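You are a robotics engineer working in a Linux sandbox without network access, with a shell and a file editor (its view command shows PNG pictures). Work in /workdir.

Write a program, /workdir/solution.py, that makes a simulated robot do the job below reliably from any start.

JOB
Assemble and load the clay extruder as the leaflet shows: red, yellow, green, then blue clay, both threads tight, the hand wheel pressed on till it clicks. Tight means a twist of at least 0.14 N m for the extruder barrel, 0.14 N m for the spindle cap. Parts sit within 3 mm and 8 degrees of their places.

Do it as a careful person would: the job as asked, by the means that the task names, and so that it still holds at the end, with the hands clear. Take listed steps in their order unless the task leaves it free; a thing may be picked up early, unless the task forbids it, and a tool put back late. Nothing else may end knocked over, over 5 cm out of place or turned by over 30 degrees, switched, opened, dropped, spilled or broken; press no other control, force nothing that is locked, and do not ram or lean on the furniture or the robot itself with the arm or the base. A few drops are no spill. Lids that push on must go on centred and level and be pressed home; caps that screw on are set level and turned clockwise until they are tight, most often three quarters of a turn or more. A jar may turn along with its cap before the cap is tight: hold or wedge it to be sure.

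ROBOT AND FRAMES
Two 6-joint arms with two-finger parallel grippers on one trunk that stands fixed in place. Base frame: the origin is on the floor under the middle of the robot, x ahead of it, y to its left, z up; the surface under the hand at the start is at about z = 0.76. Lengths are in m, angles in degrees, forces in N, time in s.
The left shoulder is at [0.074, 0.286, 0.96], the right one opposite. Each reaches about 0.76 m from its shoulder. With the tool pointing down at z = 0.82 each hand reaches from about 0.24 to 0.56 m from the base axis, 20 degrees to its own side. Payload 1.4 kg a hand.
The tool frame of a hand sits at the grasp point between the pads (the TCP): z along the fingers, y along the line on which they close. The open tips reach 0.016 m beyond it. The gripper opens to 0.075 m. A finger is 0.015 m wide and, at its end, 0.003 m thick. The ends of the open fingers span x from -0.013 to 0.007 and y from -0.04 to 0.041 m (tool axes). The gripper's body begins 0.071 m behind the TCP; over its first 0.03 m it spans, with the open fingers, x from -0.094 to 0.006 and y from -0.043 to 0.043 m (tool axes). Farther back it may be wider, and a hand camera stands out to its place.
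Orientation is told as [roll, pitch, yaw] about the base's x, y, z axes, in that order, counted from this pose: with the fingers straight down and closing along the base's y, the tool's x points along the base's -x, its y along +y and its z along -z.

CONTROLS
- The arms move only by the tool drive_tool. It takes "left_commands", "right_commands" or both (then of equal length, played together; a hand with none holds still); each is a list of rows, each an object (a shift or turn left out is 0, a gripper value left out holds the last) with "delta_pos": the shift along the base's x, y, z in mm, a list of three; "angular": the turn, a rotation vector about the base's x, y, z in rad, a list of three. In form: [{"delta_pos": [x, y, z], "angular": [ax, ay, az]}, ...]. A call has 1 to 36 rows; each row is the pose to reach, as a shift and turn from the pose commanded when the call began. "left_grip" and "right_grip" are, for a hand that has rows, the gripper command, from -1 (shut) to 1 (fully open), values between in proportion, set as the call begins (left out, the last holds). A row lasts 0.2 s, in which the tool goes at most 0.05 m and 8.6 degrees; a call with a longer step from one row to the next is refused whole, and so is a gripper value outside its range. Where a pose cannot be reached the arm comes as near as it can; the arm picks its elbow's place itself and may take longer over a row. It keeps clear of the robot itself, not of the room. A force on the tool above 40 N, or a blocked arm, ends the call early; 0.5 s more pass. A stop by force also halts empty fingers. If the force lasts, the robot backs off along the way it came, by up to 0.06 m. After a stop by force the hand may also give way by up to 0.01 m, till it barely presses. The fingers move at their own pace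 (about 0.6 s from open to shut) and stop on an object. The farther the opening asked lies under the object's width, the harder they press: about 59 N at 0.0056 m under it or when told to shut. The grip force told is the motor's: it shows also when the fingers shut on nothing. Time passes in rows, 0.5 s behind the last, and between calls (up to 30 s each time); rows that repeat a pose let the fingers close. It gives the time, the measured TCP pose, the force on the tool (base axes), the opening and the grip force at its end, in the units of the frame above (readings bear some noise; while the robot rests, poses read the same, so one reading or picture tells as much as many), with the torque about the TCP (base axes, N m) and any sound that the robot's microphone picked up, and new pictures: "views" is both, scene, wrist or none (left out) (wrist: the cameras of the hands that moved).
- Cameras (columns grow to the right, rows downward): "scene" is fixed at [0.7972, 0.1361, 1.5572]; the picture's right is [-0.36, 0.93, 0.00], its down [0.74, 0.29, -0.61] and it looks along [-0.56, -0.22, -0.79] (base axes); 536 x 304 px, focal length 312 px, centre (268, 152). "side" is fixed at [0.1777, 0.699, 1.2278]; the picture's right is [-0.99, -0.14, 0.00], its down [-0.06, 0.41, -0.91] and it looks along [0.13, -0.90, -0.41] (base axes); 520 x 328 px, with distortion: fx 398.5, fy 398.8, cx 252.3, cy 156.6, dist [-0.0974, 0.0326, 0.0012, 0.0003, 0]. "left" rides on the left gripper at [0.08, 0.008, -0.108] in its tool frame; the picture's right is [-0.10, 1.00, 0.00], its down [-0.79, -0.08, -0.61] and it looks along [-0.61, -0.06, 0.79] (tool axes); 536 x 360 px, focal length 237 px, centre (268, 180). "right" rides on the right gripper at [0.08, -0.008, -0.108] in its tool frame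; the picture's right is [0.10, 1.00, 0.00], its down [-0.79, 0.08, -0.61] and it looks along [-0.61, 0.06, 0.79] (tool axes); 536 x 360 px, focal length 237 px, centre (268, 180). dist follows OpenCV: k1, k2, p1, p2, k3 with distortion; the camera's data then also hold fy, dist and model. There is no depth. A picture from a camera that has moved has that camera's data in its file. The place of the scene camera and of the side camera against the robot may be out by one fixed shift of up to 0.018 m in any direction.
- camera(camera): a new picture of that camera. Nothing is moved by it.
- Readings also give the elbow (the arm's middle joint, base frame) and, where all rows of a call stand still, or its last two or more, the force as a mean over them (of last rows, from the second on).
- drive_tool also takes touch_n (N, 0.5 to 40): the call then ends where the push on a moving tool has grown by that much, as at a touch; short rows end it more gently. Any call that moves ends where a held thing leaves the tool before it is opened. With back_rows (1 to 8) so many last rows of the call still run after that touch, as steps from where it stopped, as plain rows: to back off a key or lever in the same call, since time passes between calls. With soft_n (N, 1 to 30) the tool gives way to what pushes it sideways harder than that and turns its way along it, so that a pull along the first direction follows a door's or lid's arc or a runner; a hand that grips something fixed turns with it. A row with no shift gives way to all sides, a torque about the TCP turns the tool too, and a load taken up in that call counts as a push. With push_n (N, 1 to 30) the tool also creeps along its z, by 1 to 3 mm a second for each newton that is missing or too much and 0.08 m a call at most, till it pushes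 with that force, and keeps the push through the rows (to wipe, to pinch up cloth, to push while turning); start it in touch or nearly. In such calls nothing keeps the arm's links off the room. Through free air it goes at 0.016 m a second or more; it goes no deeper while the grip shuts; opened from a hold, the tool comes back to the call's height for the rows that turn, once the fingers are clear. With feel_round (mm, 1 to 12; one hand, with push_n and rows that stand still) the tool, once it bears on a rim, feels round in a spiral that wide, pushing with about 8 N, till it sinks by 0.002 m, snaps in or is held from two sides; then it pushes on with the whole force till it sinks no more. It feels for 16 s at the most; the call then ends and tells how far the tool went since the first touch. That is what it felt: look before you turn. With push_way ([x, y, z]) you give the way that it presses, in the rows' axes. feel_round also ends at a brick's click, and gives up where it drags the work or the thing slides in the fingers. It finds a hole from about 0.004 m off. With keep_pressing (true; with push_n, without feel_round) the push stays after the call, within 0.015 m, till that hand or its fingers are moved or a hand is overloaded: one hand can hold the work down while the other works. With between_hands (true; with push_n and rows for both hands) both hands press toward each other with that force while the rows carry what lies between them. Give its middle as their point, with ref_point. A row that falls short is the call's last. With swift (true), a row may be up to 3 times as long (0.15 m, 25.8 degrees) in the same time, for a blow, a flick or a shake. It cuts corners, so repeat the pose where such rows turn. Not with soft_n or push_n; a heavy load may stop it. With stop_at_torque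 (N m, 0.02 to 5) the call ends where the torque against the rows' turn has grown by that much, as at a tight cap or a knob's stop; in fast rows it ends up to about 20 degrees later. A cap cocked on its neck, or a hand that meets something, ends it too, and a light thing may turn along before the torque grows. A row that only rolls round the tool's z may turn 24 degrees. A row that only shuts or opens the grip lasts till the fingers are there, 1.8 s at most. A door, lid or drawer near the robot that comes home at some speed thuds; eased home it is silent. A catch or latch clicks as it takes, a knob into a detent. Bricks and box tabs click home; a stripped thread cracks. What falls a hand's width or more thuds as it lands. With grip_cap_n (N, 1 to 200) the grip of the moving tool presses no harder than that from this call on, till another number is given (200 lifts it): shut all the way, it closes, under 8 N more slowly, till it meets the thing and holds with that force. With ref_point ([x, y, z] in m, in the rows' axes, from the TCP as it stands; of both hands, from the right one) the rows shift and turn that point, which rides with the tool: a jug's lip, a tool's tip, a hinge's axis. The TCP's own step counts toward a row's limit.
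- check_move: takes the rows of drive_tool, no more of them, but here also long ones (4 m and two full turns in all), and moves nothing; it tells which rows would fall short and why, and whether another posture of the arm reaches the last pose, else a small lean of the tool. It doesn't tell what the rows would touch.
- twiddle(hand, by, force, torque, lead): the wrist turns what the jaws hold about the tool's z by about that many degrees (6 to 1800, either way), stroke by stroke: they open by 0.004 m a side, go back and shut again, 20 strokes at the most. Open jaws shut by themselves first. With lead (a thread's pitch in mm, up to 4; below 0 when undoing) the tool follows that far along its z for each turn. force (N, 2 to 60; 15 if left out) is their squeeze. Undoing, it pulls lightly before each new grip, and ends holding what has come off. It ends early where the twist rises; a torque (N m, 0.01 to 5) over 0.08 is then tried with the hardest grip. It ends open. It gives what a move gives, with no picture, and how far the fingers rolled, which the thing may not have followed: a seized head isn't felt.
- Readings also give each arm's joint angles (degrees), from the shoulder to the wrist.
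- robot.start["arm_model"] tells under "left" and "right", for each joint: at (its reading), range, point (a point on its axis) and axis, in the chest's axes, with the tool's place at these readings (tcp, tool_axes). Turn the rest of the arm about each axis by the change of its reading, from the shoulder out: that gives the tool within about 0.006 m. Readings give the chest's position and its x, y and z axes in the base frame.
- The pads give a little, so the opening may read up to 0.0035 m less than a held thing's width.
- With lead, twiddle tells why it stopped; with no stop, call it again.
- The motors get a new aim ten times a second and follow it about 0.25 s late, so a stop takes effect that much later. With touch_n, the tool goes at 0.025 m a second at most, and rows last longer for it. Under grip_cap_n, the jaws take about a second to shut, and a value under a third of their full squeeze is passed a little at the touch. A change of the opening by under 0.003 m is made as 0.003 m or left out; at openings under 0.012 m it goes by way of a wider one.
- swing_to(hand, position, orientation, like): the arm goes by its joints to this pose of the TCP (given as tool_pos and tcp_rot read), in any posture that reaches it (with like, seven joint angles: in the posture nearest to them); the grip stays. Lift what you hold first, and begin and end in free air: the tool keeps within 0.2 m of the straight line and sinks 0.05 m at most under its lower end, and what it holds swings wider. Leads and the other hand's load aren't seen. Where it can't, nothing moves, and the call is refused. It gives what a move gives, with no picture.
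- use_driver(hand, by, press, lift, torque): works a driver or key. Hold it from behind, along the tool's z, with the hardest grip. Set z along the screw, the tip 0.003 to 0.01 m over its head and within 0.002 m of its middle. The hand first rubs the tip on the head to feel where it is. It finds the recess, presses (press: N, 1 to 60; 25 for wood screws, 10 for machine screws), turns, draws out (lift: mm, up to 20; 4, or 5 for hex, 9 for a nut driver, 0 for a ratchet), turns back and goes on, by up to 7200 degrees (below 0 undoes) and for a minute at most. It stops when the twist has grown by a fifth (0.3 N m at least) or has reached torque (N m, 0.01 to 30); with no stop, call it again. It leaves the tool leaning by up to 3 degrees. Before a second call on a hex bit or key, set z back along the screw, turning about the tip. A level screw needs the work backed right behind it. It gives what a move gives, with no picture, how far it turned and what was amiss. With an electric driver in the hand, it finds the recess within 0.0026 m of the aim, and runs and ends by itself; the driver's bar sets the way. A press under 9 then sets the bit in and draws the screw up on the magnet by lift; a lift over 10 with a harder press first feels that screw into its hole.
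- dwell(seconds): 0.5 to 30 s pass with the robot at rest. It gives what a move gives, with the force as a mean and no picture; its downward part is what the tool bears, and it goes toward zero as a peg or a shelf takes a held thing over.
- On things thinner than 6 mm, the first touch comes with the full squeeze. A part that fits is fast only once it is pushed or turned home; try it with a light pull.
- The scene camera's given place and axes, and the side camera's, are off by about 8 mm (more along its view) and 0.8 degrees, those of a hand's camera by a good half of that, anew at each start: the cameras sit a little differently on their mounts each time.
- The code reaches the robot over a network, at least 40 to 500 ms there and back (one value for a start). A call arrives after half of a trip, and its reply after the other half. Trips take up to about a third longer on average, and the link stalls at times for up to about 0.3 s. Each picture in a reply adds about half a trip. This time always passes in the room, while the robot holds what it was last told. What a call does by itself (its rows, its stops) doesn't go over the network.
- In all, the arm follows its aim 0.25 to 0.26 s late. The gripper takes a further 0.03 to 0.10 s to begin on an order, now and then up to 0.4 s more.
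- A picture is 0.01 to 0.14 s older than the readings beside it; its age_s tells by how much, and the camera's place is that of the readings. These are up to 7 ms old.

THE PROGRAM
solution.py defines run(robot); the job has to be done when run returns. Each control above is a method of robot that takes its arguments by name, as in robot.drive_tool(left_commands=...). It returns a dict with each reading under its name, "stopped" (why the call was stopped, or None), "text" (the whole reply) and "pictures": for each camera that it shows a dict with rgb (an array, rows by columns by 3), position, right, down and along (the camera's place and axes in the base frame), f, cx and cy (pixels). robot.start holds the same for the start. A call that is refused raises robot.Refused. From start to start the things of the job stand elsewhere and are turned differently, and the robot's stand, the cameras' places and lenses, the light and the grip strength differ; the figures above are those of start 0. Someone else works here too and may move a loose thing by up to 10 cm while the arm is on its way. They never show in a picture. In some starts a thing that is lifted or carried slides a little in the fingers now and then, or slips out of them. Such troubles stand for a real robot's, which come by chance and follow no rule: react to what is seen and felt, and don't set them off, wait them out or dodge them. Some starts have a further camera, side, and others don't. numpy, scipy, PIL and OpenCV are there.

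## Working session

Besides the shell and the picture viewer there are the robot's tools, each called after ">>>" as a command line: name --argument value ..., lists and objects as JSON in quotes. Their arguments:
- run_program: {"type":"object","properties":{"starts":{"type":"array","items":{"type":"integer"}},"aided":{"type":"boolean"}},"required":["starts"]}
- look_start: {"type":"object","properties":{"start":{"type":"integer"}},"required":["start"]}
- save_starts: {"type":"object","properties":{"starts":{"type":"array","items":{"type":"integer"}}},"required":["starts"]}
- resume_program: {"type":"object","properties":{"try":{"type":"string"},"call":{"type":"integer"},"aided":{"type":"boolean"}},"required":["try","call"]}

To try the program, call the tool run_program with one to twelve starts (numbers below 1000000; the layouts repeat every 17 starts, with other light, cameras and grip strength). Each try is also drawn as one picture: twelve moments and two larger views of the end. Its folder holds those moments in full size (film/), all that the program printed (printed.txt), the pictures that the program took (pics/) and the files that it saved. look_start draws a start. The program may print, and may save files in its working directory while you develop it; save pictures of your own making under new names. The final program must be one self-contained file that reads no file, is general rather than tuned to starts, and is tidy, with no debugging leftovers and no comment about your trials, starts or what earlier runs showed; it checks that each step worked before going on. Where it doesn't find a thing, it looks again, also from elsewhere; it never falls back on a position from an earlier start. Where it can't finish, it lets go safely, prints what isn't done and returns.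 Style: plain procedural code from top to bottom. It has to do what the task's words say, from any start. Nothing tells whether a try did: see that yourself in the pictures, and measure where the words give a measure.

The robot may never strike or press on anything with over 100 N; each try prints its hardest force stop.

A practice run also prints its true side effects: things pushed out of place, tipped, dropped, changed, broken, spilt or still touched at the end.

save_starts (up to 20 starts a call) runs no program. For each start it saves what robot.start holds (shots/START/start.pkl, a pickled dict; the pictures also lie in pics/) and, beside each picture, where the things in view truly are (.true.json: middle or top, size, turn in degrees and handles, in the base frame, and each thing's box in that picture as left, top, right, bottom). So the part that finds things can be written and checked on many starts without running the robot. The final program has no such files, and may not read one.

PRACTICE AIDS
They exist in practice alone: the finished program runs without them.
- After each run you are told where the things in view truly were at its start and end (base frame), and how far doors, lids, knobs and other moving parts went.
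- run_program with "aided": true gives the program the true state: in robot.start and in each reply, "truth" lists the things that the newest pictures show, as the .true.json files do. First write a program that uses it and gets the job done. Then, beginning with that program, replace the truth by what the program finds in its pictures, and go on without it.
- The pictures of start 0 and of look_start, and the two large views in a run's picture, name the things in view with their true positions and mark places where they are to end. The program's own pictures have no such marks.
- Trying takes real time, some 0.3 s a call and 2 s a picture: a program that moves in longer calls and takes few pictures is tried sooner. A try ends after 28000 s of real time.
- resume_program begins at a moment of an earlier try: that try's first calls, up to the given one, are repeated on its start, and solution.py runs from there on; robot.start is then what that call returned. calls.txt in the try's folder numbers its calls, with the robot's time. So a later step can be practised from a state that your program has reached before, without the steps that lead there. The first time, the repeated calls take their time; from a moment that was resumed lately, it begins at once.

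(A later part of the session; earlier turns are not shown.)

View /workdir/v/a.png

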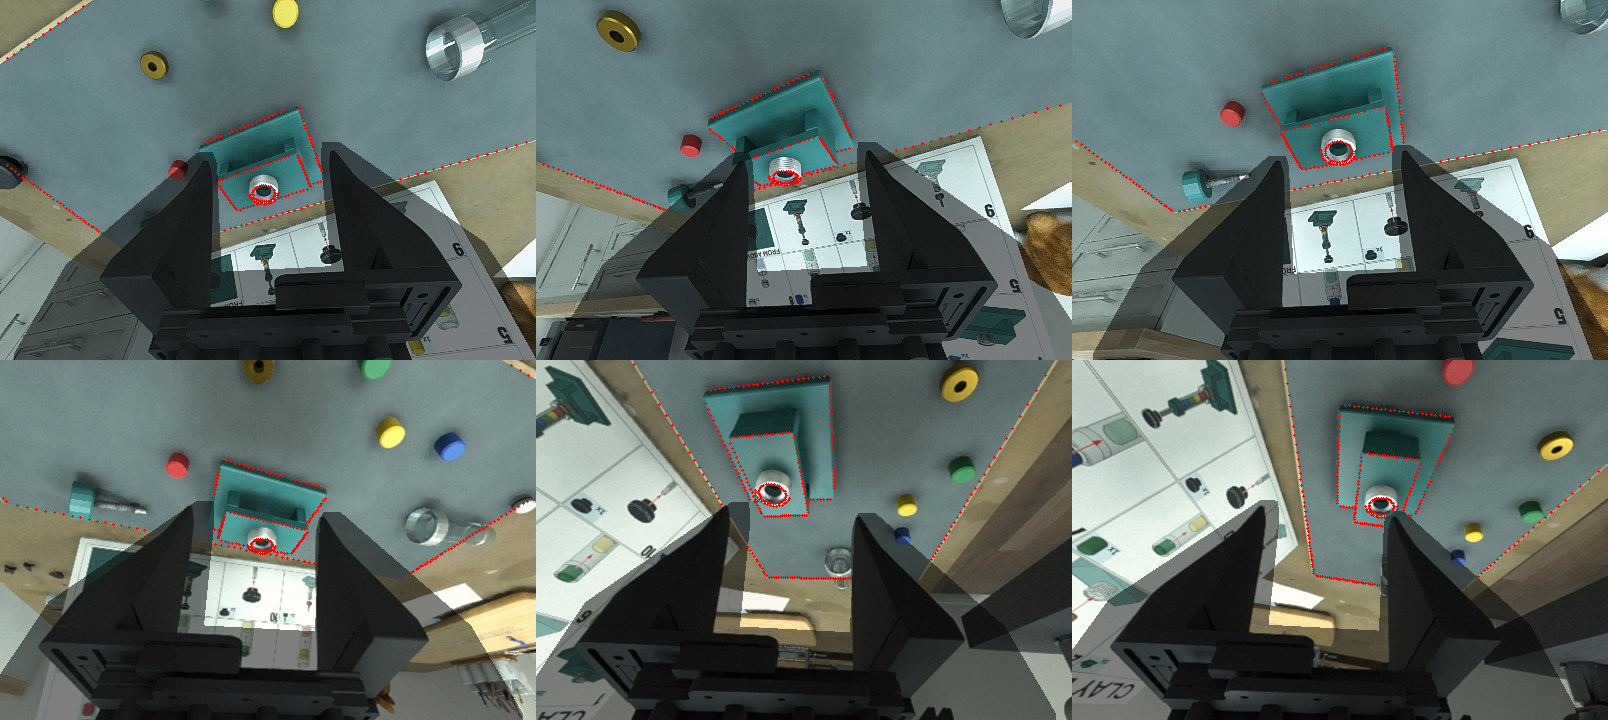

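```bash
cd /workdir && ls -la . src runs && cat src/a_base.py
```

```text
.:
total 112
drwxr-xr-x  9 agent agent 4096 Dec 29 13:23 .
drwxr-xr-x 22 root  root  4096 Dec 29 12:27 ..
drwxr-xr-x  2 agent agent 4096 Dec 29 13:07 __pycache__
-rw-r--r--  1 agent agent  181 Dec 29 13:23 build.py
-rw-r--r--  1 agent agent  919 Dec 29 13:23 dev.py
-rw-r--r--  1 agent agent 1538 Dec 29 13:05 kin0.py
-rw-r--r--  1 agent agent 4056 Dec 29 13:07 lib0.py
-rw-r--r--  1 agent agent  685 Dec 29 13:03 mont.py
drwxr-xr-x  2 agent agent 4096 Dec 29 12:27 pics
drwxr-xr-x  6 agent agent 4096 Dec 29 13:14 runs
-rw-r--r--  1 agent agent 5627 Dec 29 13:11 sfm.py
drwxr-xr-x 19 agent agent 4096 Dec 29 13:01 shots
-rw-r--r--  1 agent agent 1247 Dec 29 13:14 solution.py
drwxr-xr-x  2 agent agent 4096 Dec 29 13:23 src
drwxr-xr-x  3 agent agent 4096 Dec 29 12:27 start0
-rw-r--r--  1 agent agent 1001 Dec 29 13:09 t1.py
-rw-r--r--  1 agent agent  687 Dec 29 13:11 t2.py
-rw-r--r--  1 agent agent 4229 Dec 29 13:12 t3.py
-rw-r--r--  1 agent agent 1795 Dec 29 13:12 t4.py
-rw-r--r--  1 agent agent 1622 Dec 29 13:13 t5.py
-rw-r--r--  1 agent agent  759 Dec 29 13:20 t6.py
-rw-r--r--  1 agent agent  689 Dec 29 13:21 t7.py
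-rw-r--r--  1 agent agent 1130 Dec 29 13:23 t8.py
-rw-r--r--  1 agent agent  605 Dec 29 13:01 t_truth.py
drwxr-xr-x  2 agent agent 4096 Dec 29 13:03 v
-rw-r--r--  1 agent agent 2349 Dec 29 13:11 vis0.py

runs:
total 24
drwxr-xr-x 6 agent agent 4096 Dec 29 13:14 .
drwxr-xr-x 9 agent agent 4096 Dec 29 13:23 ..
drwxr-xr-x 3 agent agent 4096 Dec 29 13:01 002_start1
drwxr-xr-x 4 agent agent 4096 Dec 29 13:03 003_start0
drwxr-xr-x 4 agent agent 4096 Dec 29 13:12 004_start10
drwxr-xr-x 4 agent agent 4096 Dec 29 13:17 005_start10

src:
total 44
drwxr-xr-x 2 agent agent  4096 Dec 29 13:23 .
drwxr-xr-x 9 agent agent  4096 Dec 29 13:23 ..
-rw-r--r-- 1 agent agent  6493 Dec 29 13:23 a_base.py
-rw-r--r-- 1 agent agent  9694 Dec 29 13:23 b_move.py
-rw-r--r-- 1 agent agent 14603 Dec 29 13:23 c_see.py
"""Assemble and load the clay extruder with two soft arms and their hand cameras."""
from types import SimpleNamespace as Bag

import cv2
import numpy as np
from scipy.spatial.transform import Rotation

# ---------------------------------------------------------------- geometry

EX, EY, EZ = np.eye(3)
DEG = np.pi / 180
MM = 0.001


class Trouble(Exception):
    """A step did not work out."""


def unit(v):
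    return v / (np.linalg.norm(v, axis=-1, keepdims=True) + 1e-12)


def norm(v):
    return np.linalg.norm(v, axis=-1)


def turn(vector):
    return Rotation.from_rotvec(vector).as_matrix()


def turn_vector(matrix):
    return Rotation.from_matrix(matrix).as_rotvec()


def angle_between(a, b):
    return np.arccos(np.clip((unit(a) * unit(b)).sum(-1), -1, 1))


def pose(position=(0, 0, 0), rotation=np.eye(3)):
    matrix = np.eye(4)
    matrix[:3, :3], matrix[:3, 3] = rotation, position
    return matrix


def inverse(matrix):
    return pose(-matrix[:3, :3].T @ matrix[:3, 3], matrix[:3, :3].T)


def apply(matrix, points):
    return np.asarray(points) @ matrix[:3, :3].T + matrix[:3, 3]


def shifted(matrix, shift):
    return pose(matrix[:3, 3] + shift, matrix[:3, :3])


def twisted(matrix, twist):
    """The pose shifted by twist[:3] and turned about its own origin by twist[3:]."""
    return pose(matrix[:3, 3] + twist[:3], turn(twist[3:]) @ matrix[:3, :3])


def swung(matrix, pivot, vector):
    """The pose turned about a point."""
    rotation = turn(vector)
    return pose(pivot - rotation @ pivot, rotation) @ matrix


def least_turn(a, b):
    """The smallest rotation vector that takes direction a to direction b."""
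    across = np.cross(a, b)
    return (unit(across) if norm(across) > 1e-9 else EX) * angle_between(a, b)


def along_axis(position, axis):
    return pose(position, turn(least_turn(EZ, axis)))


def heading(angle):
    return np.array([np.cos(angle), np.sin(angle), 0])


# ---------------------------------------------------------------- arms

HANDS = ("left", "right")
OTHER = {"left": "right", "right": "left"}
SIDE = {"left": 1, "right": -1}
DOWN = np.diag([-1.0, 1.0, -1.0])
LINKS = np.array([[0, 0, 0], [0.02, 0, 0], [0, 0, 0.264], [0.245, 0, 0.06], [0, 0, -0.074], [0, 0, 0]])
JOINT_AXES = (2, 1, 1, 1, 0, 2)
TOOL = pose((-0.044, 0, -0.1663), DOWN)
Q_LOW = np.array([-110, -80, -68, -178, -88, -118]) * DEG
Q_HIGH = np.array([110, 110, 85, -2, 88, 118]) * DEG
FRICTION = np.array([0.4, 1.8, 1.2, 1.35, 1.05, 1.05]) * DEG
STIFFNESS = np.array([80.0, 80, 80, 10, 10, 10])


def tool_rotation(yaw, lean):
    """Fingers that close level and lean from straight down toward the heading yaw."""
    return turn(EZ * yaw) @ turn(-EY * lean) @ DOWN


def read_pose(reading, hand):
    rotation = Rotation.from_euler("xyz", reading[hand + "_tcp_rot"], degrees=True).as_matrix()
    return pose(reading[hand + "_tool_pos"], rotation @ DOWN)


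def camera_pose(picture):
    u, _, v = np.linalg.svd(np.array([picture["right"], picture["down"], picture["along"]]).T)
    return pose(picture["position"], u @ v)


def new_arm(start, hand):
    """An arm's state. Its flaws are small twists in the six joints, the tool and the camera mount."""
    points = np.array(start["arm_model"][hand]["point"]) + start["chest position"]
    spread = np.tile([1.5 * MM] * 3 + [0.5 * DEG] * 3, (8, 1))
    spread[0] = [10 * MM] * 3 + [1.2 * DEG] * 3
    spread[range(6), 3 + np.array(JOINT_AXES)] = np.array([1.5, 1.5, 2, 3, 3, 3]) * DEG
    spread[7] = [2.5 * MM] * 3 + [0.4 * DEG] * 3
    arm = Bag(hand=hand, base=np.r_[points[0, :2], points[1, 2]], held=None, grip=1.0, opening=0.075,
              mount=inverse(read_pose(start, hand)) @ camera_pose(start["pictures"][hand]),
              flaws=np.zeros(48), flaw_cov=np.diag(spread.ravel() ** 2), flaw_poses=[np.eye(4)] * 8)
    arm.q = arm.aim = ideal_joints(arm, read_pose(start, hand))
    return arm


def frames(arm, q, true=True):
    """Poses of the six joints, the tool and the camera, for one set of joint angles or many."""
    q = np.asarray(q)
    chain, matrix = [], pose(arm.base)
    for j, link in enumerate([pose(shift) for shift in LINKS] + [TOOL, arm.mount]):
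        matrix = matrix @ (link @ arm.flaw_poses[j] if true else link)
        if j < 6:
            a, b = (JOINT_AXES[j] + 1) % 3, (JOINT_AXES[j] + 2) % 3
            joint = np.tile(np.eye(4), q.shape[:-1] + (1, 1))
            joint[..., a, a] = joint[..., b, b] = np.cos(q[..., j])
            joint[..., b, a] = np.sin(q[..., j])
            joint[..., a, b] = -joint[..., b, a]
            matrix = matrix @ joint
        chain.append(matrix)
    return chain


def tool_pose(arm, q=None):
    return frames(arm, arm.q if q is None else q)[6]


def jacobian(arm, q, point):
    """Shift of a point on the hand, and the hand's turn, for each joint's turn."""
    columns = [np.r_[np.cross(frame[:3, axis], point - frame[:3, 3]), frame[:3, axis]]
               for frame, axis in zip(frames(arm, q), JOINT_AXES)]
    return np.array(columns).T


def ideal_joints(arm, target):
    """Joint angles of the flawless arm for a tool pose; beyond its reach the elbow is straight."""
    wrist = target @ inverse(TOOL)
    w = wrist[:3, 3] - arm.base
    swing = np.arctan2(w[1], w[0])
    m = turn(-EZ * swing) @ wrist[:3, :3]
    pitch = np.arctan2(m[0, 2], m[2, 2])
    x = np.hypot(w[0], w[1]) - LINKS[1, 0] - LINKS[4, 2] * np.sin(pitch)
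    z = w[2] - LINKS[4, 2] * np.cos(pitch)
    upper, fore = LINKS[2, 2], norm(LINKS[3])
    bend = np.arccos(np.clip((x * x + z * z - upper ** 2 - fore ** 2) / (2 * upper * fore), -1, 1))
    shoulder = np.arctan2(x, z) - np.arctan2(fore * np.sin(bend), upper + fore * np.cos(bend))
    elbow = bend - np.arctan2(LINKS[3, 0], LINKS[3, 2])
    return np.array([swing, shoulder, elbow, pitch - shoulder - elbow,
                     -np.arcsin(np.clip(m[1, 2], -1, 1)), np.arctan2(m[1, 0], m[1, 1])])


def slack(q):
    """How far the joints are from their nearest limit."""
    return np.minimum(q - Q_LOW, Q_HIGH - q).min(-1)


def joints_for(arm, target, margin=4 * DEG):
    """Joint readings that bring the true tool to the target, or None if it is out of reach."""
    q = ideal_joints(arm, target)
    for _ in range(4):
        if slack(q) < -10 * DEG:
            return None
        q = ideal_joints(arm, target @ inverse(tool_pose(arm, q)) @ frames(arm, q, False)[6])
    return q if slack(q) >= margin and norm(tool_pose(arm, q)[:3, 3] - target[:3, 3]) < MM else None
```

```bash
cd /workdir && cat src/b_move.py
```

```text
# ---------------------------------------------------------------- keeping clear

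BOARD_TOP = 0.769
TABLE_TOP = 0.760
SHELF = (np.array([-0.15, -0.48, 0.82]), np.array([0.168, 0.48, 0.895]))
FINGER_BALLS = np.array([[-0.002, 0.001, 0.011, 0.005], [-0.004, 0.003, 0.000, 0.008], [-0.009, 0.006, -0.016, 0.012],
                         [-0.012, 0.012, -0.038, 0.017], [-0.040, 0.006, -0.050, 0.016],
                         [-0.012, 0.016, -0.062, 0.019], [-0.070, 0.006, -0.066, 0.016]])
HAND_BALLS = np.array([[x, y, -0.090, 0.024] for x in (-0.016, -0.044, -0.072) for y in (-0.024, 0.024)]
                      + [[-0.044, 0, -0.125, 0.038], [-0.044, 0, -0.170, 0.046], [0.083, 0, -0.112, 0.018],
                         [0.052, 0, -0.125, 0.010], [0.022, 0, -0.130, 0.012]])
TIP_BALLS = [0, 1, len(FINGER_BALLS), len(FINGER_BALLS) + 1]


def hand_balls(opening, held=None):
    """Balls (x, y, z, radius) in the tool frame that cover the hand and what it holds."""
    finger = FINGER_BALLS + [0, opening / 2, 0, 0]
    balls = [finger, finger * [1, -1, 1, 1], HAND_BALLS]
    if held:
        balls.append(part_balls(held.kind, held.in_hand))
    return np.vstack(balls)


def part_balls(kind, matrix):
    balls = np.array(kind.balls)
    return np.c_[apply(matrix, balls[:, :1] * EZ), balls[:, 1]]


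def arm_balls(arm, q, local):
    """Centres and radii of the balls round the hand and the forearm, for many sets of joint angles."""
    chain = frames(arm, np.atleast_2d(q))
    tool = chain[6]
    hand = np.einsum("nij,kj->nki", tool[:, :3, :3], local[:, :3]) + tool[:, None, :3, 3]
    elbow, wrist = chain[2][:, None, :3, 3], chain[3][:, None, :3, 3]
    forearm = elbow + (wrist - elbow) * np.linspace(0, 1, 5)[:, None]
    return np.concatenate([hand, forearm], 1), np.r_[local[:, 3], np.full(5, 0.05)]


def box_distance(points, low, high):
    gap = np.maximum(low - points, points - high)
    return norm(np.maximum(gap, 0)) + np.minimum(gap.max(-1), 0)


def room_gaps(job, centres, radii, skip=()):
    """Each ball's gap to the shelf, the leaflet behind the board, the stand and the parts."""
    gaps = box_distance(centres, *SHELF)
    if job.board is not None:
        local = apply(inverse(job.board), centres)
        gaps = np.minimum(gaps, (BOARD_HALF[0] + 0.015 - local[..., 0]) * 0.85 + local[..., 2] * 0.53
                          + np.maximum(abs(local[..., 1]) - 0.33, 0))
        if "stand" not in skip:
            local = apply(inverse(job.stand), centres)
            for low, high in STAND_BOXES:
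                gaps = np.minimum(gaps, box_distance(local, low, high))
    for part in job.parts.values():
        if part.name not in skip and part.state in ("loose", "fitted"):
            balls = part_balls(part.kind, part_pose(job, part))
            gaps = np.minimum(gaps, (norm(centres[..., None, :] - balls[:, :3]) - balls[:, 3]).min(-1))
    return gaps - radii


def clearance(job, arm, q, local=None, skip=(), floor=True, other_q=None):
    """The least gap between this arm and all else, for each set of joint angles."""
    local = hand_balls(arm.opening, arm.held) if local is None else local
    centres, radii = arm_balls(arm, q, local)
    gaps = room_gaps(job, centres, radii, skip)
    above = centres[..., 2] - radii - BOARD_TOP
    if not floor:
        above[:, TIP_BALLS] = 1
        above[:, 2 * len(FINGER_BALLS) + len(HAND_BALLS):len(local)] = 1
    gaps = np.minimum(gaps, above).min(1)
    if "arm" not in skip:
        other = job.arms[OTHER[arm.hand]]
        theirs, sizes = arm_balls(other, other.q if other_q is None else other_q, hand_balls(other.opening, other.held))
        between = norm(centres[:, :, None] - theirs[0]) - radii[:, None] - sizes
        gaps = np.minimum(gaps, between.min((1, 2)) - 0.01)
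    return gaps


def joint_line(a, b, step=2 * DEG):
    return np.linspace(a, b, 2 + int(abs(b - a).max() / step))


def tool_line(arm, a, b, step=0.008):
    """Joint readings along a straight move of the true tool, or None if it leaves the reach."""
    twist = np.r_[b[:3, 3] - a[:3, 3], turn_vector(b[:3, :3] @ a[:3, :3].T)]
    count = 2 + int(max(norm(twist[:3]) / step, norm(twist[3:]) / (4 * DEG)))
    path = [joints_for(arm, twisted(a, twist * t), 0) for t in np.linspace(0, 1, count)]
    return None if any(q is None for q in path) else np.array(path)


def plan(job, arm, goal):
    """A clear way through joint space: straight if it can be, else over one or two stops."""
    room = 0.02 if arm.held is None else 0.025
    ends = [(q, clearance(job, arm, q)[0] - 2 * MM, tool_pose(arm, q)[:3, 3]) for q in (arm.q, goal)]

    def clear(a, b):
        path = joint_line(a, b, 3 * DEG)
        places = tool_pose(arm, path)[:, :3, 3]
        need = np.min([np.full(len(path), room)] + [gap + 0.25 * norm(places - end) for _, gap, end in ends], 0)
        return np.all(clearance(job, arm, path) >= need)

    def cost(*stops):
        return sum(norm((b - a) * [3, 3, 2, 1.2, 1, 0.7]) for a, b in zip(stops, stops[1:]))

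    if clear(arm.q, goal):
        return [goal]
    mix = job.random.random((600, 1))
    spread = job.random.uniform(3, 35, (600, 1)) * DEG
    stops = arm.q + (goal - arm.q) * mix + job.random.normal(size=(600, 6)) * spread
    stops = stops[slack(stops) > 5 * DEG]
    stops = sorted(stops[clearance(job, arm, stops) > room], key=lambda q: cost(arm.q, q, goal))
    firsts, lasts = [], []
    for stop in stops:
        out, home = clear(arm.q, stop), clear(stop, goal)
        if out and home:
            return [stop, goal]
        firsts += [stop] * int(out)
        lasts += [stop] * int(home)
    for a, b in sorted(((a, b) for a in firsts[:25] for b in lasts[:25]), key=lambda s: cost(arm.q, *s, goal)):
        if clear(a, b):
            return [a, b, goal]
    raise Trouble("no clear way for the %s arm" % arm.hand)


# ---------------------------------------------------------------- moving

def take_reading(job, reading):
    job.reading = reading
    for hand, arm in job.arms.items():
        arm.q = ideal_joints(arm, read_pose(reading, hand))
        arm.opening = reading[hand + "_gripper_width"]
    return reading


def drive(job, arm, aims, grip=None, **options):
    """Send the motors through these joint aims, a row each, or more rows where a step is too long."""
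    poses, joints = [frames(arm, arm.aim, False)[6]], [arm.aim]
    for aim in np.clip(aims, Q_LOW, Q_HIGH):
        for count in range(1, 40):
            steps = np.linspace(joints[-1], aim, count + 1)
            tools = frames(arm, steps, False)[6]
            turns = turn_vector(tools[1:, :3, :3] @ tools[:-1, :3, :3].transpose(0, 2, 1))
            if norm(np.diff(tools[:, :3, 3], axis=0)).max() < 0.048 and norm(turns).max() < 8.3 * DEG:
                break
        poses += list(tools[1:])
        joints += list(steps[1:])
    if grip is not None:
        arm.grip = options[arm.hand + "_grip"] = float(np.clip(grip, -1, 1))
    for first in range(0, len(poses) - 1, 36):
        origin, rest = poses[first], poses[first + 1:first + 37]
        rows = [{"delta_pos": ((p[:3, 3] - origin[:3, 3]) / MM).tolist(),
                 "angular": turn_vector(p[:3, :3] @ origin[:3, :3].T).tolist()} for p in rest]
        reading = take_reading(job, job.robot.drive_tool(**{arm.hand + "_commands": rows}, **options))
        arm.aim = arm.q if reading["stopped"] else joints[first + len(rest)]
        if reading["stopped"]:
            break
    return reading


def with_friction(path):
    """Aims that lead each moving joint by as much as its friction holds it back."""
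    lead, aims = np.zeros(6), []
    for before, q in zip(path, path[1:]):
        lead = np.where(abs(q - before) > 0.03 * DEG, np.sign(q - before) * FRICTION, lead)
        aims.append(q + lead)
    return aims


def paced(arm, path, speed):
    """The path cut into rows of about speed (m a row) that start and end gently."""
    tools = tool_pose(arm, path)
    turns = turn_vector(tools[1:, :3, :3] @ tools[:-1, :3, :3].transpose(0, 2, 1))
    steps = np.maximum(norm(np.diff(tools[:, :3, 3], axis=0)), 0.3 * norm(turns))
    marks = np.r_[0, np.cumsum(np.maximum(steps, 0.2 * abs(np.diff(path, axis=0)).max(1)) + 1e-9)]
    count = int(np.ceil(marks[-1] / speed + 0.7))
    shares = np.ones(count)
    shares[[0, -1]] = 0.6, 0.35
    wanted = np.r_[0, np.cumsum(shares)] / shares.sum() * marks[-1]
    return np.array([np.interp(wanted, marks, column) for column in path.T]).T


def follow(job, arm, path, speed, **options):
    path = np.vstack([arm.q, path[1:]])
    return drive(job, arm, with_friction(paced(arm, path, speed)), **options)


def travel(job, arm, goal, **options):
    """Go to these joint angles round whatever is in the way."""
    stops = [arm.q] + plan(job, arm, goal)
    path = np.vstack([joint_line(a, b) for a, b in zip(stops, stops[1:])])
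    reading = follow(job, arm, path, 0.04 if arm.held is None else 0.03, **options)
    if reading["stopped"] or norm(tool_pose(arm)[:3, 3] - tool_pose(arm, goal)[:3, 3]) > 0.03:
        raise Trouble("the %s arm did not get where it was sent: %s" % (arm.hand, reading["stopped"]))


def slide(job, arm, target, speed=0.012, **options):
    """Move the true tool straight to the target."""
    path = tool_line(arm, tool_pose(arm), target)
    if path is None:
        raise Trouble("out of the %s arm's reach" % arm.hand)
    return follow(job, arm, path, speed, **options)


def set_grip(job, arm, opening, force=None, rows=2):
    """Open or shut the fingers while the joints rest."""
    options = {} if force is None else {"grip_cap_n": force}
    return drive(job, arm, [arm.q] * rows, grip=opening / 0.0375 - 1, **options)
```

```bash
cd /workdir && cat src/c_see.py && cat build.py dev.py mont.py t8.py
```

```text
# ---------------------------------------------------------------- shapes

BOARD_HALF = (0.150, 0.300)
MAT_HALF = (0.1482, 0.2984)
STAND_ON_BOARD = np.array([0.05, 0, 0])
BRIDGE_TOP, BOSS_TOP = 0.046, 0.060
STAND_BOXES = [(np.array([-0.05, -0.06, 0]), np.array([0.05, 0.06, 0.012])),
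               (np.array([-0.025, -0.046, 0]), np.array([0.025, 0.046, BRIDGE_TOP])),
               (np.array([-0.014, -0.014, 0]), np.array([0.014, 0.014, BOSS_TOP]))]


def line_edge(a, b, count):
    """Rows of (point, direction) along a straight edge."""
    a, b = np.array(a, float), np.array(b, float)
    return np.c_[np.linspace(a, b, count + 2)[1:-1], np.tile(unit(b - a), (count, 1))]


def square_edge(x, y, z, count):
    corners = [(-x, -y, z), (-x, y, z), (x, y, z), (x, -y, z), (-x, -y, z)]
    return np.vstack([line_edge(a, b, count) for a, b in zip(corners, corners[1:])])


def ring_edge(radius, z, count=32):
    angles = np.arange(count) * 2 * np.pi / count
    c, s = np.cos(angles), np.sin(angles)
    return np.c_[radius * c, radius * s, np.full(count, z), -s, c, np.zeros(count)]


def behind_box(eye, points, low, high):
    rays = points - eye + 1e-12
    a, b = (low - eye) / rays, (high - eye) / rays
    enter, leave = np.minimum(a, b).max(1), np.maximum(a, b).min(1)
    return (enter < leave) & (enter < 1) & (leave > 0)


def behind_cylinder(eye, points, radius, bottom, top):
    rays = points - eye + 1e-12
    square, mixed = (rays[:, :2] ** 2).sum(1), rays[:, :2] @ eye[:2]
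    inside = mixed ** 2 - square * (eye[:2] @ eye[:2] - radius ** 2)
    root = np.sqrt(np.maximum(inside, 0))
    a, b = (bottom - eye[2]) / rays[:, 2], (top - eye[2]) / rays[:, 2]
    enter = np.maximum((-mixed - root) / square, np.minimum(a, b))
    leave = np.minimum((-mixed + root) / square, np.maximum(a, b))
    return (inside > 0) & (enter < leave) & (enter < 1) & (leave > 0)


def behind_balls(eye, points, balls):
    rays, centres = points - eye, balls[:, :3] - eye
    share = np.clip(rays @ centres.T / (rays ** 2).sum(1)[:, None], 0, 1)
    return (norm(share[..., None] * rays[:, None] - centres) < balls[:, 3]).any(1)


def behind_stand(eye, points):
    hidden = behind_cylinder(eye, points, 0.016, BRIDGE_TOP, BOSS_TOP - 0.7 * MM)
    for low, high in STAND_BOXES[:2]:
        hidden |= behind_box(eye, points, low + np.array([MM, MM, 0]), high - 1.5 * MM)
    return hidden


def facing(eye, edges):
    """Which edges of a level outline round the z axis lie on the eye's side."""
    outward = np.cross(edges[:, 3:], EZ)
    outward *= np.sign((outward * edges[:, :3]).sum(1))[:, None]
    return (outward * (eye - edges[:, :3])).sum(1) > 0


def stand_edges(eye, boss=True):
    foot, plate = square_edge(0.05, 0.06, 0, 24), square_edge(0.0496, 0.06, 0.011, 24)
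    edges = [foot[facing(eye, foot)], plate[~facing(eye, plate)], square_edge(0.0245, 0.0456, 0.0459, 20)]
    if boss:
        rim = ring_edge(0.0148, BOSS_TOP)
        edges += [rim[~facing(eye, rim)], ring_edge(0.0116, BOSS_TOP)]
    edges = np.vstack(edges)
    return edges[~behind_stand(eye, edges[:, :3])]


# ---------------------------------------------------------------- pictures

TO_FEATURES = np.array([[0.3, 0.55, 0.15], [2.0, -2.0, 0], [0, -2.0, 2.0]], np.float32)
JOINT_PLAY = np.array([0.2, 0.15, 0.15, 0.2, 0.2, 0.2]) * DEG


def new_view(arm, picture):
    """A hand camera's picture as brightness and two colour differences, with the camera's likely pose."""
    rgb = np.asarray(picture["rgb"], np.float32)
    chain = frames(arm, arm.q)
    view = Bag(arm=arm, q=arm.q, rgb=rgb, image=cv2.GaussianBlur(rgb, (0, 0), 0.6) @ TO_FEATURES.T,
               f=picture["f"], centre=np.array([picture["cx"], picture["cy"]]) - 0.5, camera=chain[7],
               to_tool=inverse(chain[7]) @ chain[6], opening=arm.opening)
    eye, blocks = view.camera[:3, 3], []
    for j, frame in enumerate(chain):
        axes = frame[:3, :3] if j > 5 else frame[:3, :3] @ turn(-np.eye(3)[JOINT_AXES[j]] * arm.q[j])
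        blocks.append(np.block([[axes, np.cross(axes.T, eye - frame[:3, 3]).T], [np.zeros((3, 3)), axes]]))
    view.by_flaws = np.hstack(blocks)
    play = jacobian(arm, arm.q, eye) * JOINT_PLAY
    view.cov = (view.by_flaws @ arm.flaw_cov @ view.by_flaws.T + play @ play.T
                + np.diag([0.5 * MM] * 3 + [0.1 * DEG] * 3) ** 2)
    view.free = gripper_free(view)
    return view


def project(view, points, camera=None):
    local = apply(inverse(view.camera if camera is None else camera), points)
    return local[..., :2] / np.maximum(local[..., 2:], 1e-3) * view.f + view.centre


def ray(view, pixels):
    pixels = np.asarray(pixels, float)
    return unit(np.concatenate([(pixels - view.centre) / view.f, np.ones(pixels.shape[:-1] + (1,))], -1)
                @ view.camera[:3, :3].T)


def on_level(view, pixels, z):
    rays = ray(view, pixels)
    return view.camera[:3, 3] + rays * (z - view.camera[2, 3]) / np.minimum(rays[..., 2:], -1e-3)


def in_sight(view, pixels):
    height, width = view.free.shape
    inside = (pixels > 3).all(-1) & (pixels[..., 0] < width - 4) & (pixels[..., 1] < height - 4)
    index = np.where(inside[..., None], np.round(pixels), 0).astype(int)
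    return inside & view.free[index[..., 1], index[..., 0]]


FINGER_CORNERS = np.array([[0.004, 0, 0.016], [-0.004, 0, 0.016], [0.004, 0.003, 0.016], [0.007, 0, -0.06],
                           [0.007, 0.034, -0.06], [0.007, 0.022, -0.035], [-0.09, 0, -0.068], [0.007, 0.03, -0.09]])
BODY_CORNERS = np.array([[x, y, z] for x in (-0.094, 0.007) for y in (-0.05, 0.05) for z in (-0.066, -0.09)])


def gripper_free(view):
    """The pixels that the camera's own hand does not cover."""
    mask = np.zeros(view.rgb.shape[:2], np.uint8)
    finger = FINGER_CORNERS + EY * view.opening / 2
    for corners in (finger, finger * [1, -1, 1], BODY_CORNERS):
        pixels = project(view, apply(view.to_tool, corners), np.eye(4))
        cv2.fillConvexPoly(mask, cv2.convexHull(np.round(pixels).astype(np.int32)), 1)
    return cv2.dilate(mask, np.ones((13, 13), np.uint8)) == 0


def edge_pixels(view, edges, camera=None):
    """Where edges lie in the picture, and their normals there."""
    pixels = project(view, edges[:, :3], camera)
    tangents = unit(project(view, edges[:, :3] + 1e-4 * edges[:, 3:], camera) - pixels)
    return pixels, tangents[:, ::-1] * [1, -1]


def placed(matrix, edges):
    return np.c_[apply(matrix, edges[:, :3]), edges[:, 3:] @ matrix[:3, :3].T]


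def find_edges(view, pixels, normals, reach, channels):
    """For each pixel, how far along its normal the likeliest edge lies, and how strong that is."""
    steps = np.arange(-np.ceil(reach) - 1, np.ceil(reach) + 1.1, 0.5)
    profile = 0
    for aside in (-1, 0, 1):
        grid = (pixels + aside * normals[:, ::-1] * [1, -1])[:, None] + steps[:, None] * normals[:, None]
        profile = profile + cv2.remap(view.image, grid.astype(np.float32), None, cv2.INTER_LINEAR,
                                      borderMode=cv2.BORDER_REPLICATE) / 3
    slope = norm((profile[:, 2:] - profile[:, :-2]) * channels)
    peaks = (slope[:, 1:-1] >= slope[:, :-2]) & (slope[:, 1:-1] > slope[:, 2:])
    merit = peaks * np.sqrt(slope[:, 1:-1]) * np.exp(-0.5 * (steps[2:-2] / (0.7 * reach)) ** 2)
    best, rows = merit.argmax(1) + 1, np.arange(len(pixels))
    a, b, c = slope[rows, best - 1], slope[rows, best], slope[rows, best + 1]
    offsets = steps[best + 1] + 0.5 * np.clip(0.5 * (a - c) / np.minimum(a - 2 * b + c, -1e-6), -1, 1)
    return offsets, b * (merit.max(1) > 0)


def match_edges(view, edges, reach, channels=(1, 1, 1)):
    """Match world edges to the picture. A shift d of point i moves it pull[i] @ d pixels toward its edge."""
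    pixels, normals = edge_pixels(view, edges)
    depth = (edges[:, :3] - view.camera[:3, 3]) @ view.camera[:3, 2]
    seen = in_sight(view, pixels) & (depth > 0.02)
    pixels, normals, depth = pixels[seen], normals[seen], depth[seen]
    offsets, strength = find_edges(view, pixels, normals, reach, channels) if seen.any() else (depth, depth)
    pull = np.c_[normals * view.f, -(normals * (pixels - view.centre)).sum(1)] / depth[:, None] @ view.camera[:3, :3].T
    return Bag(points=edges[seen, :3], pull=pull, offsets=offsets, weights=np.clip((strength - 1.5) / 6, 0, 1))


def by_twist(match, origin):
    """How a match's pixels follow a twist of its body about the origin."""
    return np.c_[match.pull, np.cross(match.points - origin, match.pull)]


def support(*matches):
    """The share of the sought edges that were found where they should be."""
    hits = np.concatenate([m.weights * np.exp(-0.5 * (m.offsets / 0.8) ** 2) for m in matches])
    return hits.sum() / (len(hits) + 3)


def robust_step(rows, offsets, weights, prior, so_far, reach):
    """One round of a fit that discounts stray edges. Gives the step and the covariance after it."""
    step = np.zeros(len(so_far))
    for scale in np.geomspace(max(reach / 2, 0.5), max(reach / 5, 0.5), 5):
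        trust = weights / (1 + ((offsets - rows @ step) / scale) ** 2) ** 1.5 / PIXEL_NOISE ** 2
        information = rows.T @ (rows * trust[:, None]) + prior
        step = np.linalg.solve(information, rows.T @ (trust * offsets) - prior @ so_far)
    return step, np.linalg.inv(information)


PIXEL_NOISE = 1.2


def hidden_by_others(job, view, points, skip=()):
    other = job.arms[OTHER[view.arm.hand]]
    centres, radii = arm_balls(other, other.q, hand_balls(other.opening))
    balls = [np.c_[centres[0], radii]]
    balls += [part_balls(part.kind, part_pose(job, part)) for part in job.parts.values()
              if part.state != "lost" and part.name not in skip]
    return behind_balls(view.camera[:3, 3], points, np.vstack(balls))


def match_scene(job, view, stand, reach):
    """Match the mat's outline and the stand to the picture."""
    eye = apply(inverse(stand), view.camera[:3, 3])
    mat = placed(job.board, square_edge(*MAT_HALF, 0, 60))
    mat = mat[~behind_stand(eye, apply(inverse(stand), mat[:, :3])) & ~hidden_by_others(job, view, mat[:, :3])]
    edges = placed(stand, stand_edges(eye))
    edges = edges[~hidden_by_others(job, view, edges[:, :3])]
    return match_edges(view, mat, reach, (0.15, 1, 1)), match_edges(view, edges, reach)


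def fit_scene(job, view, reaches, stand_cov, start=np.zeros(9)):
    """Fit the camera's pose and the stand's place on the board to the picture."""
    prior = np.linalg.inv(np.block([[view.cov, np.zeros((6, 3))], [np.zeros((3, 6)), stand_cov]]))
    trial, change = Bag(**vars(view)), np.array(start)
    for reach in list(reaches) + [None]:
        trial.camera = twisted(view.camera, change[:6])
        stand = twisted(job.stand, np.r_[change[6:8], 0, 0, 0, change[8]])
        mat, block = match_scene(job, trial, stand, reach or 2)
        if reach is None:
            return Bag(change=change, cov=cov, camera=trial.camera, stand=stand, mat=mat, block=block)
        eye = trial.camera[:3, 3]
        rows = np.block([[-by_twist(mat, eye), np.zeros((len(mat.points), 3))],
                         [-by_twist(block, eye), by_twist(block, stand[:3, 3])[:, [0, 1, 5]]]])
        step, cov = robust_step(rows, np.r_[mat.offsets, block.offsets], np.r_[mat.weights, block.weights],
                                prior, change, reach)
        change = change + step


def learn_flaws(arm, by_flaws, cov_before, change, cov_after):
    """Kalman update of an arm's flaws from a fit that began at their prediction."""
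    gain = arm.flaw_cov @ by_flaws.T @ np.linalg.inv(cov_before)
    arm.flaws = arm.flaws + gain @ change
    arm.flaw_cov = arm.flaw_cov - gain @ (cov_before - cov_after) @ gain.T
    arm.flaw_poses = [twisted(np.eye(4), twist) for twist in arm.flaws.reshape(8, 6)]


def accept_fit(job, view, fit):
    learn_flaws(view.arm, view.by_flaws, view.cov, fit.change[:6], fit.cov[:6, :6])
    view.camera, view.cov = fit.camera, fit.cov[:6, :6]
    job.stand, job.stand_cov = fit.stand, fit.cov[6:, 6:]


def edge_maps(view, blur, channels=(1, 1, 1)):
    """How much each pixel looks like an edge, for eight directions of the edge's normal."""
    image = cv2.GaussianBlur(view.image * np.float32(channels), (0, 0), 0.8)
    across, down = (cv2.Sobel(image, cv2.CV_32F, *order, scale=1 / 8) for order in ((1, 0), (0, 1)))
    maps = []
    for angle in np.arange(8) * np.pi / 8:
        c, s = np.float32(np.cos(angle)), np.float32(np.sin(angle))
        strength = np.maximum(norm(c * across + s * down) - norm(c * down - s * across) - 1, 0)
        maps.append(cv2.GaussianBlur(strength / (strength + 4) * view.free, (0, 0), blur))
    return np.pad(np.array(maps), ((0, 0), (1, 1), (1, 1)))


def edge_merit(maps, pixels, normals):
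    bins = np.round(np.arctan2(normals[..., 1], normals[..., 0]) * 8 / np.pi).astype(int) % 8
    index = np.clip(np.round(pixels).astype(int) + 1, 0, np.array(maps.shape[:0:-1]) - 1)
    return maps[bins, index[..., 1], index[..., 0]].sum(-1)


def search_scene(job, view, stand_cov):
    """Fit the scene from far off: sift many poses by their edges, then refine the best few."""
    prior = np.block([[view.cov, np.zeros((6, 3))], [np.zeros((3, 6)), stand_cov]])
    eye = view.camera[:3, 3]
    mat = placed(job.board, square_edge(*MAT_HALF, 0, 24))
    block = placed(job.stand, stand_edges(apply(inverse(job.stand), eye))[::2])
    edges = np.vstack([mat, block])
    on_stand = np.arange(len(edges))[:, None] >= len(mat)
    normals = edge_pixels(view, edges)[1]
    changes = job.random.multivariate_normal(np.zeros(9), prior, 4000)
    for stage, blur in enumerate((7, 7, 4, 4, 2.5)):
        maps = edge_maps(view, blur, (0.5, 1, 1))
        moves = np.c_[changes[:, 6:8], np.zeros(len(changes))][:, None] \
            + changes[:, 8, None, None] * np.cross(EZ, edges[:, :3] - job.stand[:3, 3])
        local = (edges[:, :3] + on_stand * moves - eye - changes[:, None, :3]) @ (turn(changes[:, 3:6]) @ view.camera[:3, :3])
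        merit = edge_merit(maps, local[..., :2] / np.maximum(local[..., 2:], 1e-3) * view.f + view.centre, normals)
        best = changes[np.argsort(-merit)[:60]]
        changes = np.repeat(best, 40, 0) + job.random.multivariate_normal(np.zeros(9), prior * 0.12 * 0.45 ** stage, 2400)
    fits = [fit_scene(job, view, (8, 6, 5, 4, 3, 2), stand_cov, start) for start in best[:24:4]]
    return max(fits, key=lambda fit: support(fit.mat, fit.block))


def part_pose(job, part):
    if part.state == "fitted":
        return job.stand @ part.pose
    if part.state == "held":
        return tool_pose(part.arm) @ part.in_hand
    return part.pose
import sys,glob
files=sorted(glob.glob('/workdir/src/[a-x]_*.py'))+sys.argv[1:]
open('/workdir/solution.py','w').write('\n\n'.join(open(f).read().rstrip('\n')+'\n' for f in files))
import glob
for f in sorted(glob.glob('/workdir/src/[a-x]_*.py')): exec(compile(open(f).read(),f,'exec'))
import pickle,time,sys
np.set_printoptions(precision=4,suppress=True,linewidth=170)
def draw(im,uv,col,sc=1):
    for u in uv:
        if abs(u).max()<5000: cv2.circle(im,(int((u[0]+.5)*sc),int((u[1]+.5)*sc)),1,col,-1)
def up(view,sc=1): return cv2.resize(view.rgb.astype(np.uint8),None,fx=sc,fy=sc,interpolation=cv2.INTER_CUBIC)
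def sheet(ims,cols,name='v/a.png'):
    H=max(i.shape[0] for i in ims);W=max(i.shape[1] for i in ims)
    ims=[np.pad(i,((0,H-i.shape[0]),(0,W-i.shape[1]),(0,0))) for i in ims]
    while len(ims)%cols: ims.append(ims[0]*0)
    cv2.imwrite(name,np.vstack([np.hstack(ims[i:i+cols]) for i in range(0,len(ims),cols)])[:,:,::-1])
def crop(im,u,r):
    p=np.pad(im,((r,r),(r,r),(0,0)));x=int(np.clip(u[0],0,im.shape[1]));y=int(np.clip(u[1],0,im.shape[0]));return p[y:y+2*r,x:x+2*r].copy()
import sys,cv2,numpy as np
# usage: mont.py out cols scale rot files...
out,cols,sc,rot=sys.argv[1],int(sys.argv[2]),float(sys.argv[3]),int(sys.argv[4])
ims=[]
for f in sys.argv[5:]:
    im=cv2.imread(f)
    if rot: im=im[::-1,::-1].copy()
    im=cv2.resize(im,None,fx=sc,fy=sc,interpolation=cv2.INTER_CUBIC if sc>1 else cv2.INTER_AREA)
    cv2.putText(im,f.split('/')[-1][:-4],(4,16),0,0.55,(0,255,255),2); ims.append(im)
H=max(i.shape[0] for i in ims);W=max(i.shape[1] for i in ims)
ims=[np.pad(i,((0,H-i.shape[0]),(0,W-i.shape[1]),(0,0))) for i in ims]
while len(ims)%cols: ims.append(ims[0]*0)
cv2.imwrite(out,np.vstack([np.hstack(ims[i:i+cols]) for i in range(0,len(ims),cols)]))
from dev import *
L=pickle.load(open('runs/004_start10/log.pkl','rb'));st=pickle.load(open('shots/10/start.pkl','rb'))
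job=Bag(arms={h:new_arm(st,h) for h in HANDS},parts={},random=np.random.default_rng(0),board=pose([.42,.01,BOARD_TOP]),stand=pose([.47,.01,BOARD_TOP]),stand_cov=np.diag([MM,MM,.5*DEG])**2)
seen={h:0 for h in HANDS};ims=[]
for e in L[:38]:
    take_reading(job,e['r'])
    for h,c in e['r'].get('pictures',{}).items():
        t=time.time();v=new_view(job.arms[h],c)
        fit=search_scene(job,v,job.stand_cov) if seen[h]<2 else fit_scene(job,v,(8,6,4,3,2,2),job.stand_cov)
        accept_fit(job,v,fit);seen[h]+=1
        tip=fit.change[:3]+np.cross(fit.change[3:6],job.stand[:3,3]+[0,0,.04]-v.camera[:3,3])
        print(h,round(support(fit.mat),2),round(support(fit.block),2),(tip/MM).round(1),(fit.change[3:6]/DEG).round(2),round(time.time()-t,2))
        if seen[h] in(1,2,5):
            im=up(v);im[~v.free]//=2;draw(im,project(v,np.vstack([fit.mat.points,fit.block.points])),(255,0,0));ims.append(im)
for h in HANDS: print((job.arms[h].flaws.reshape(8,6)/[MM,MM,MM,DEG,DEG,DEG]).round(1))
sheet(ims,3)
```

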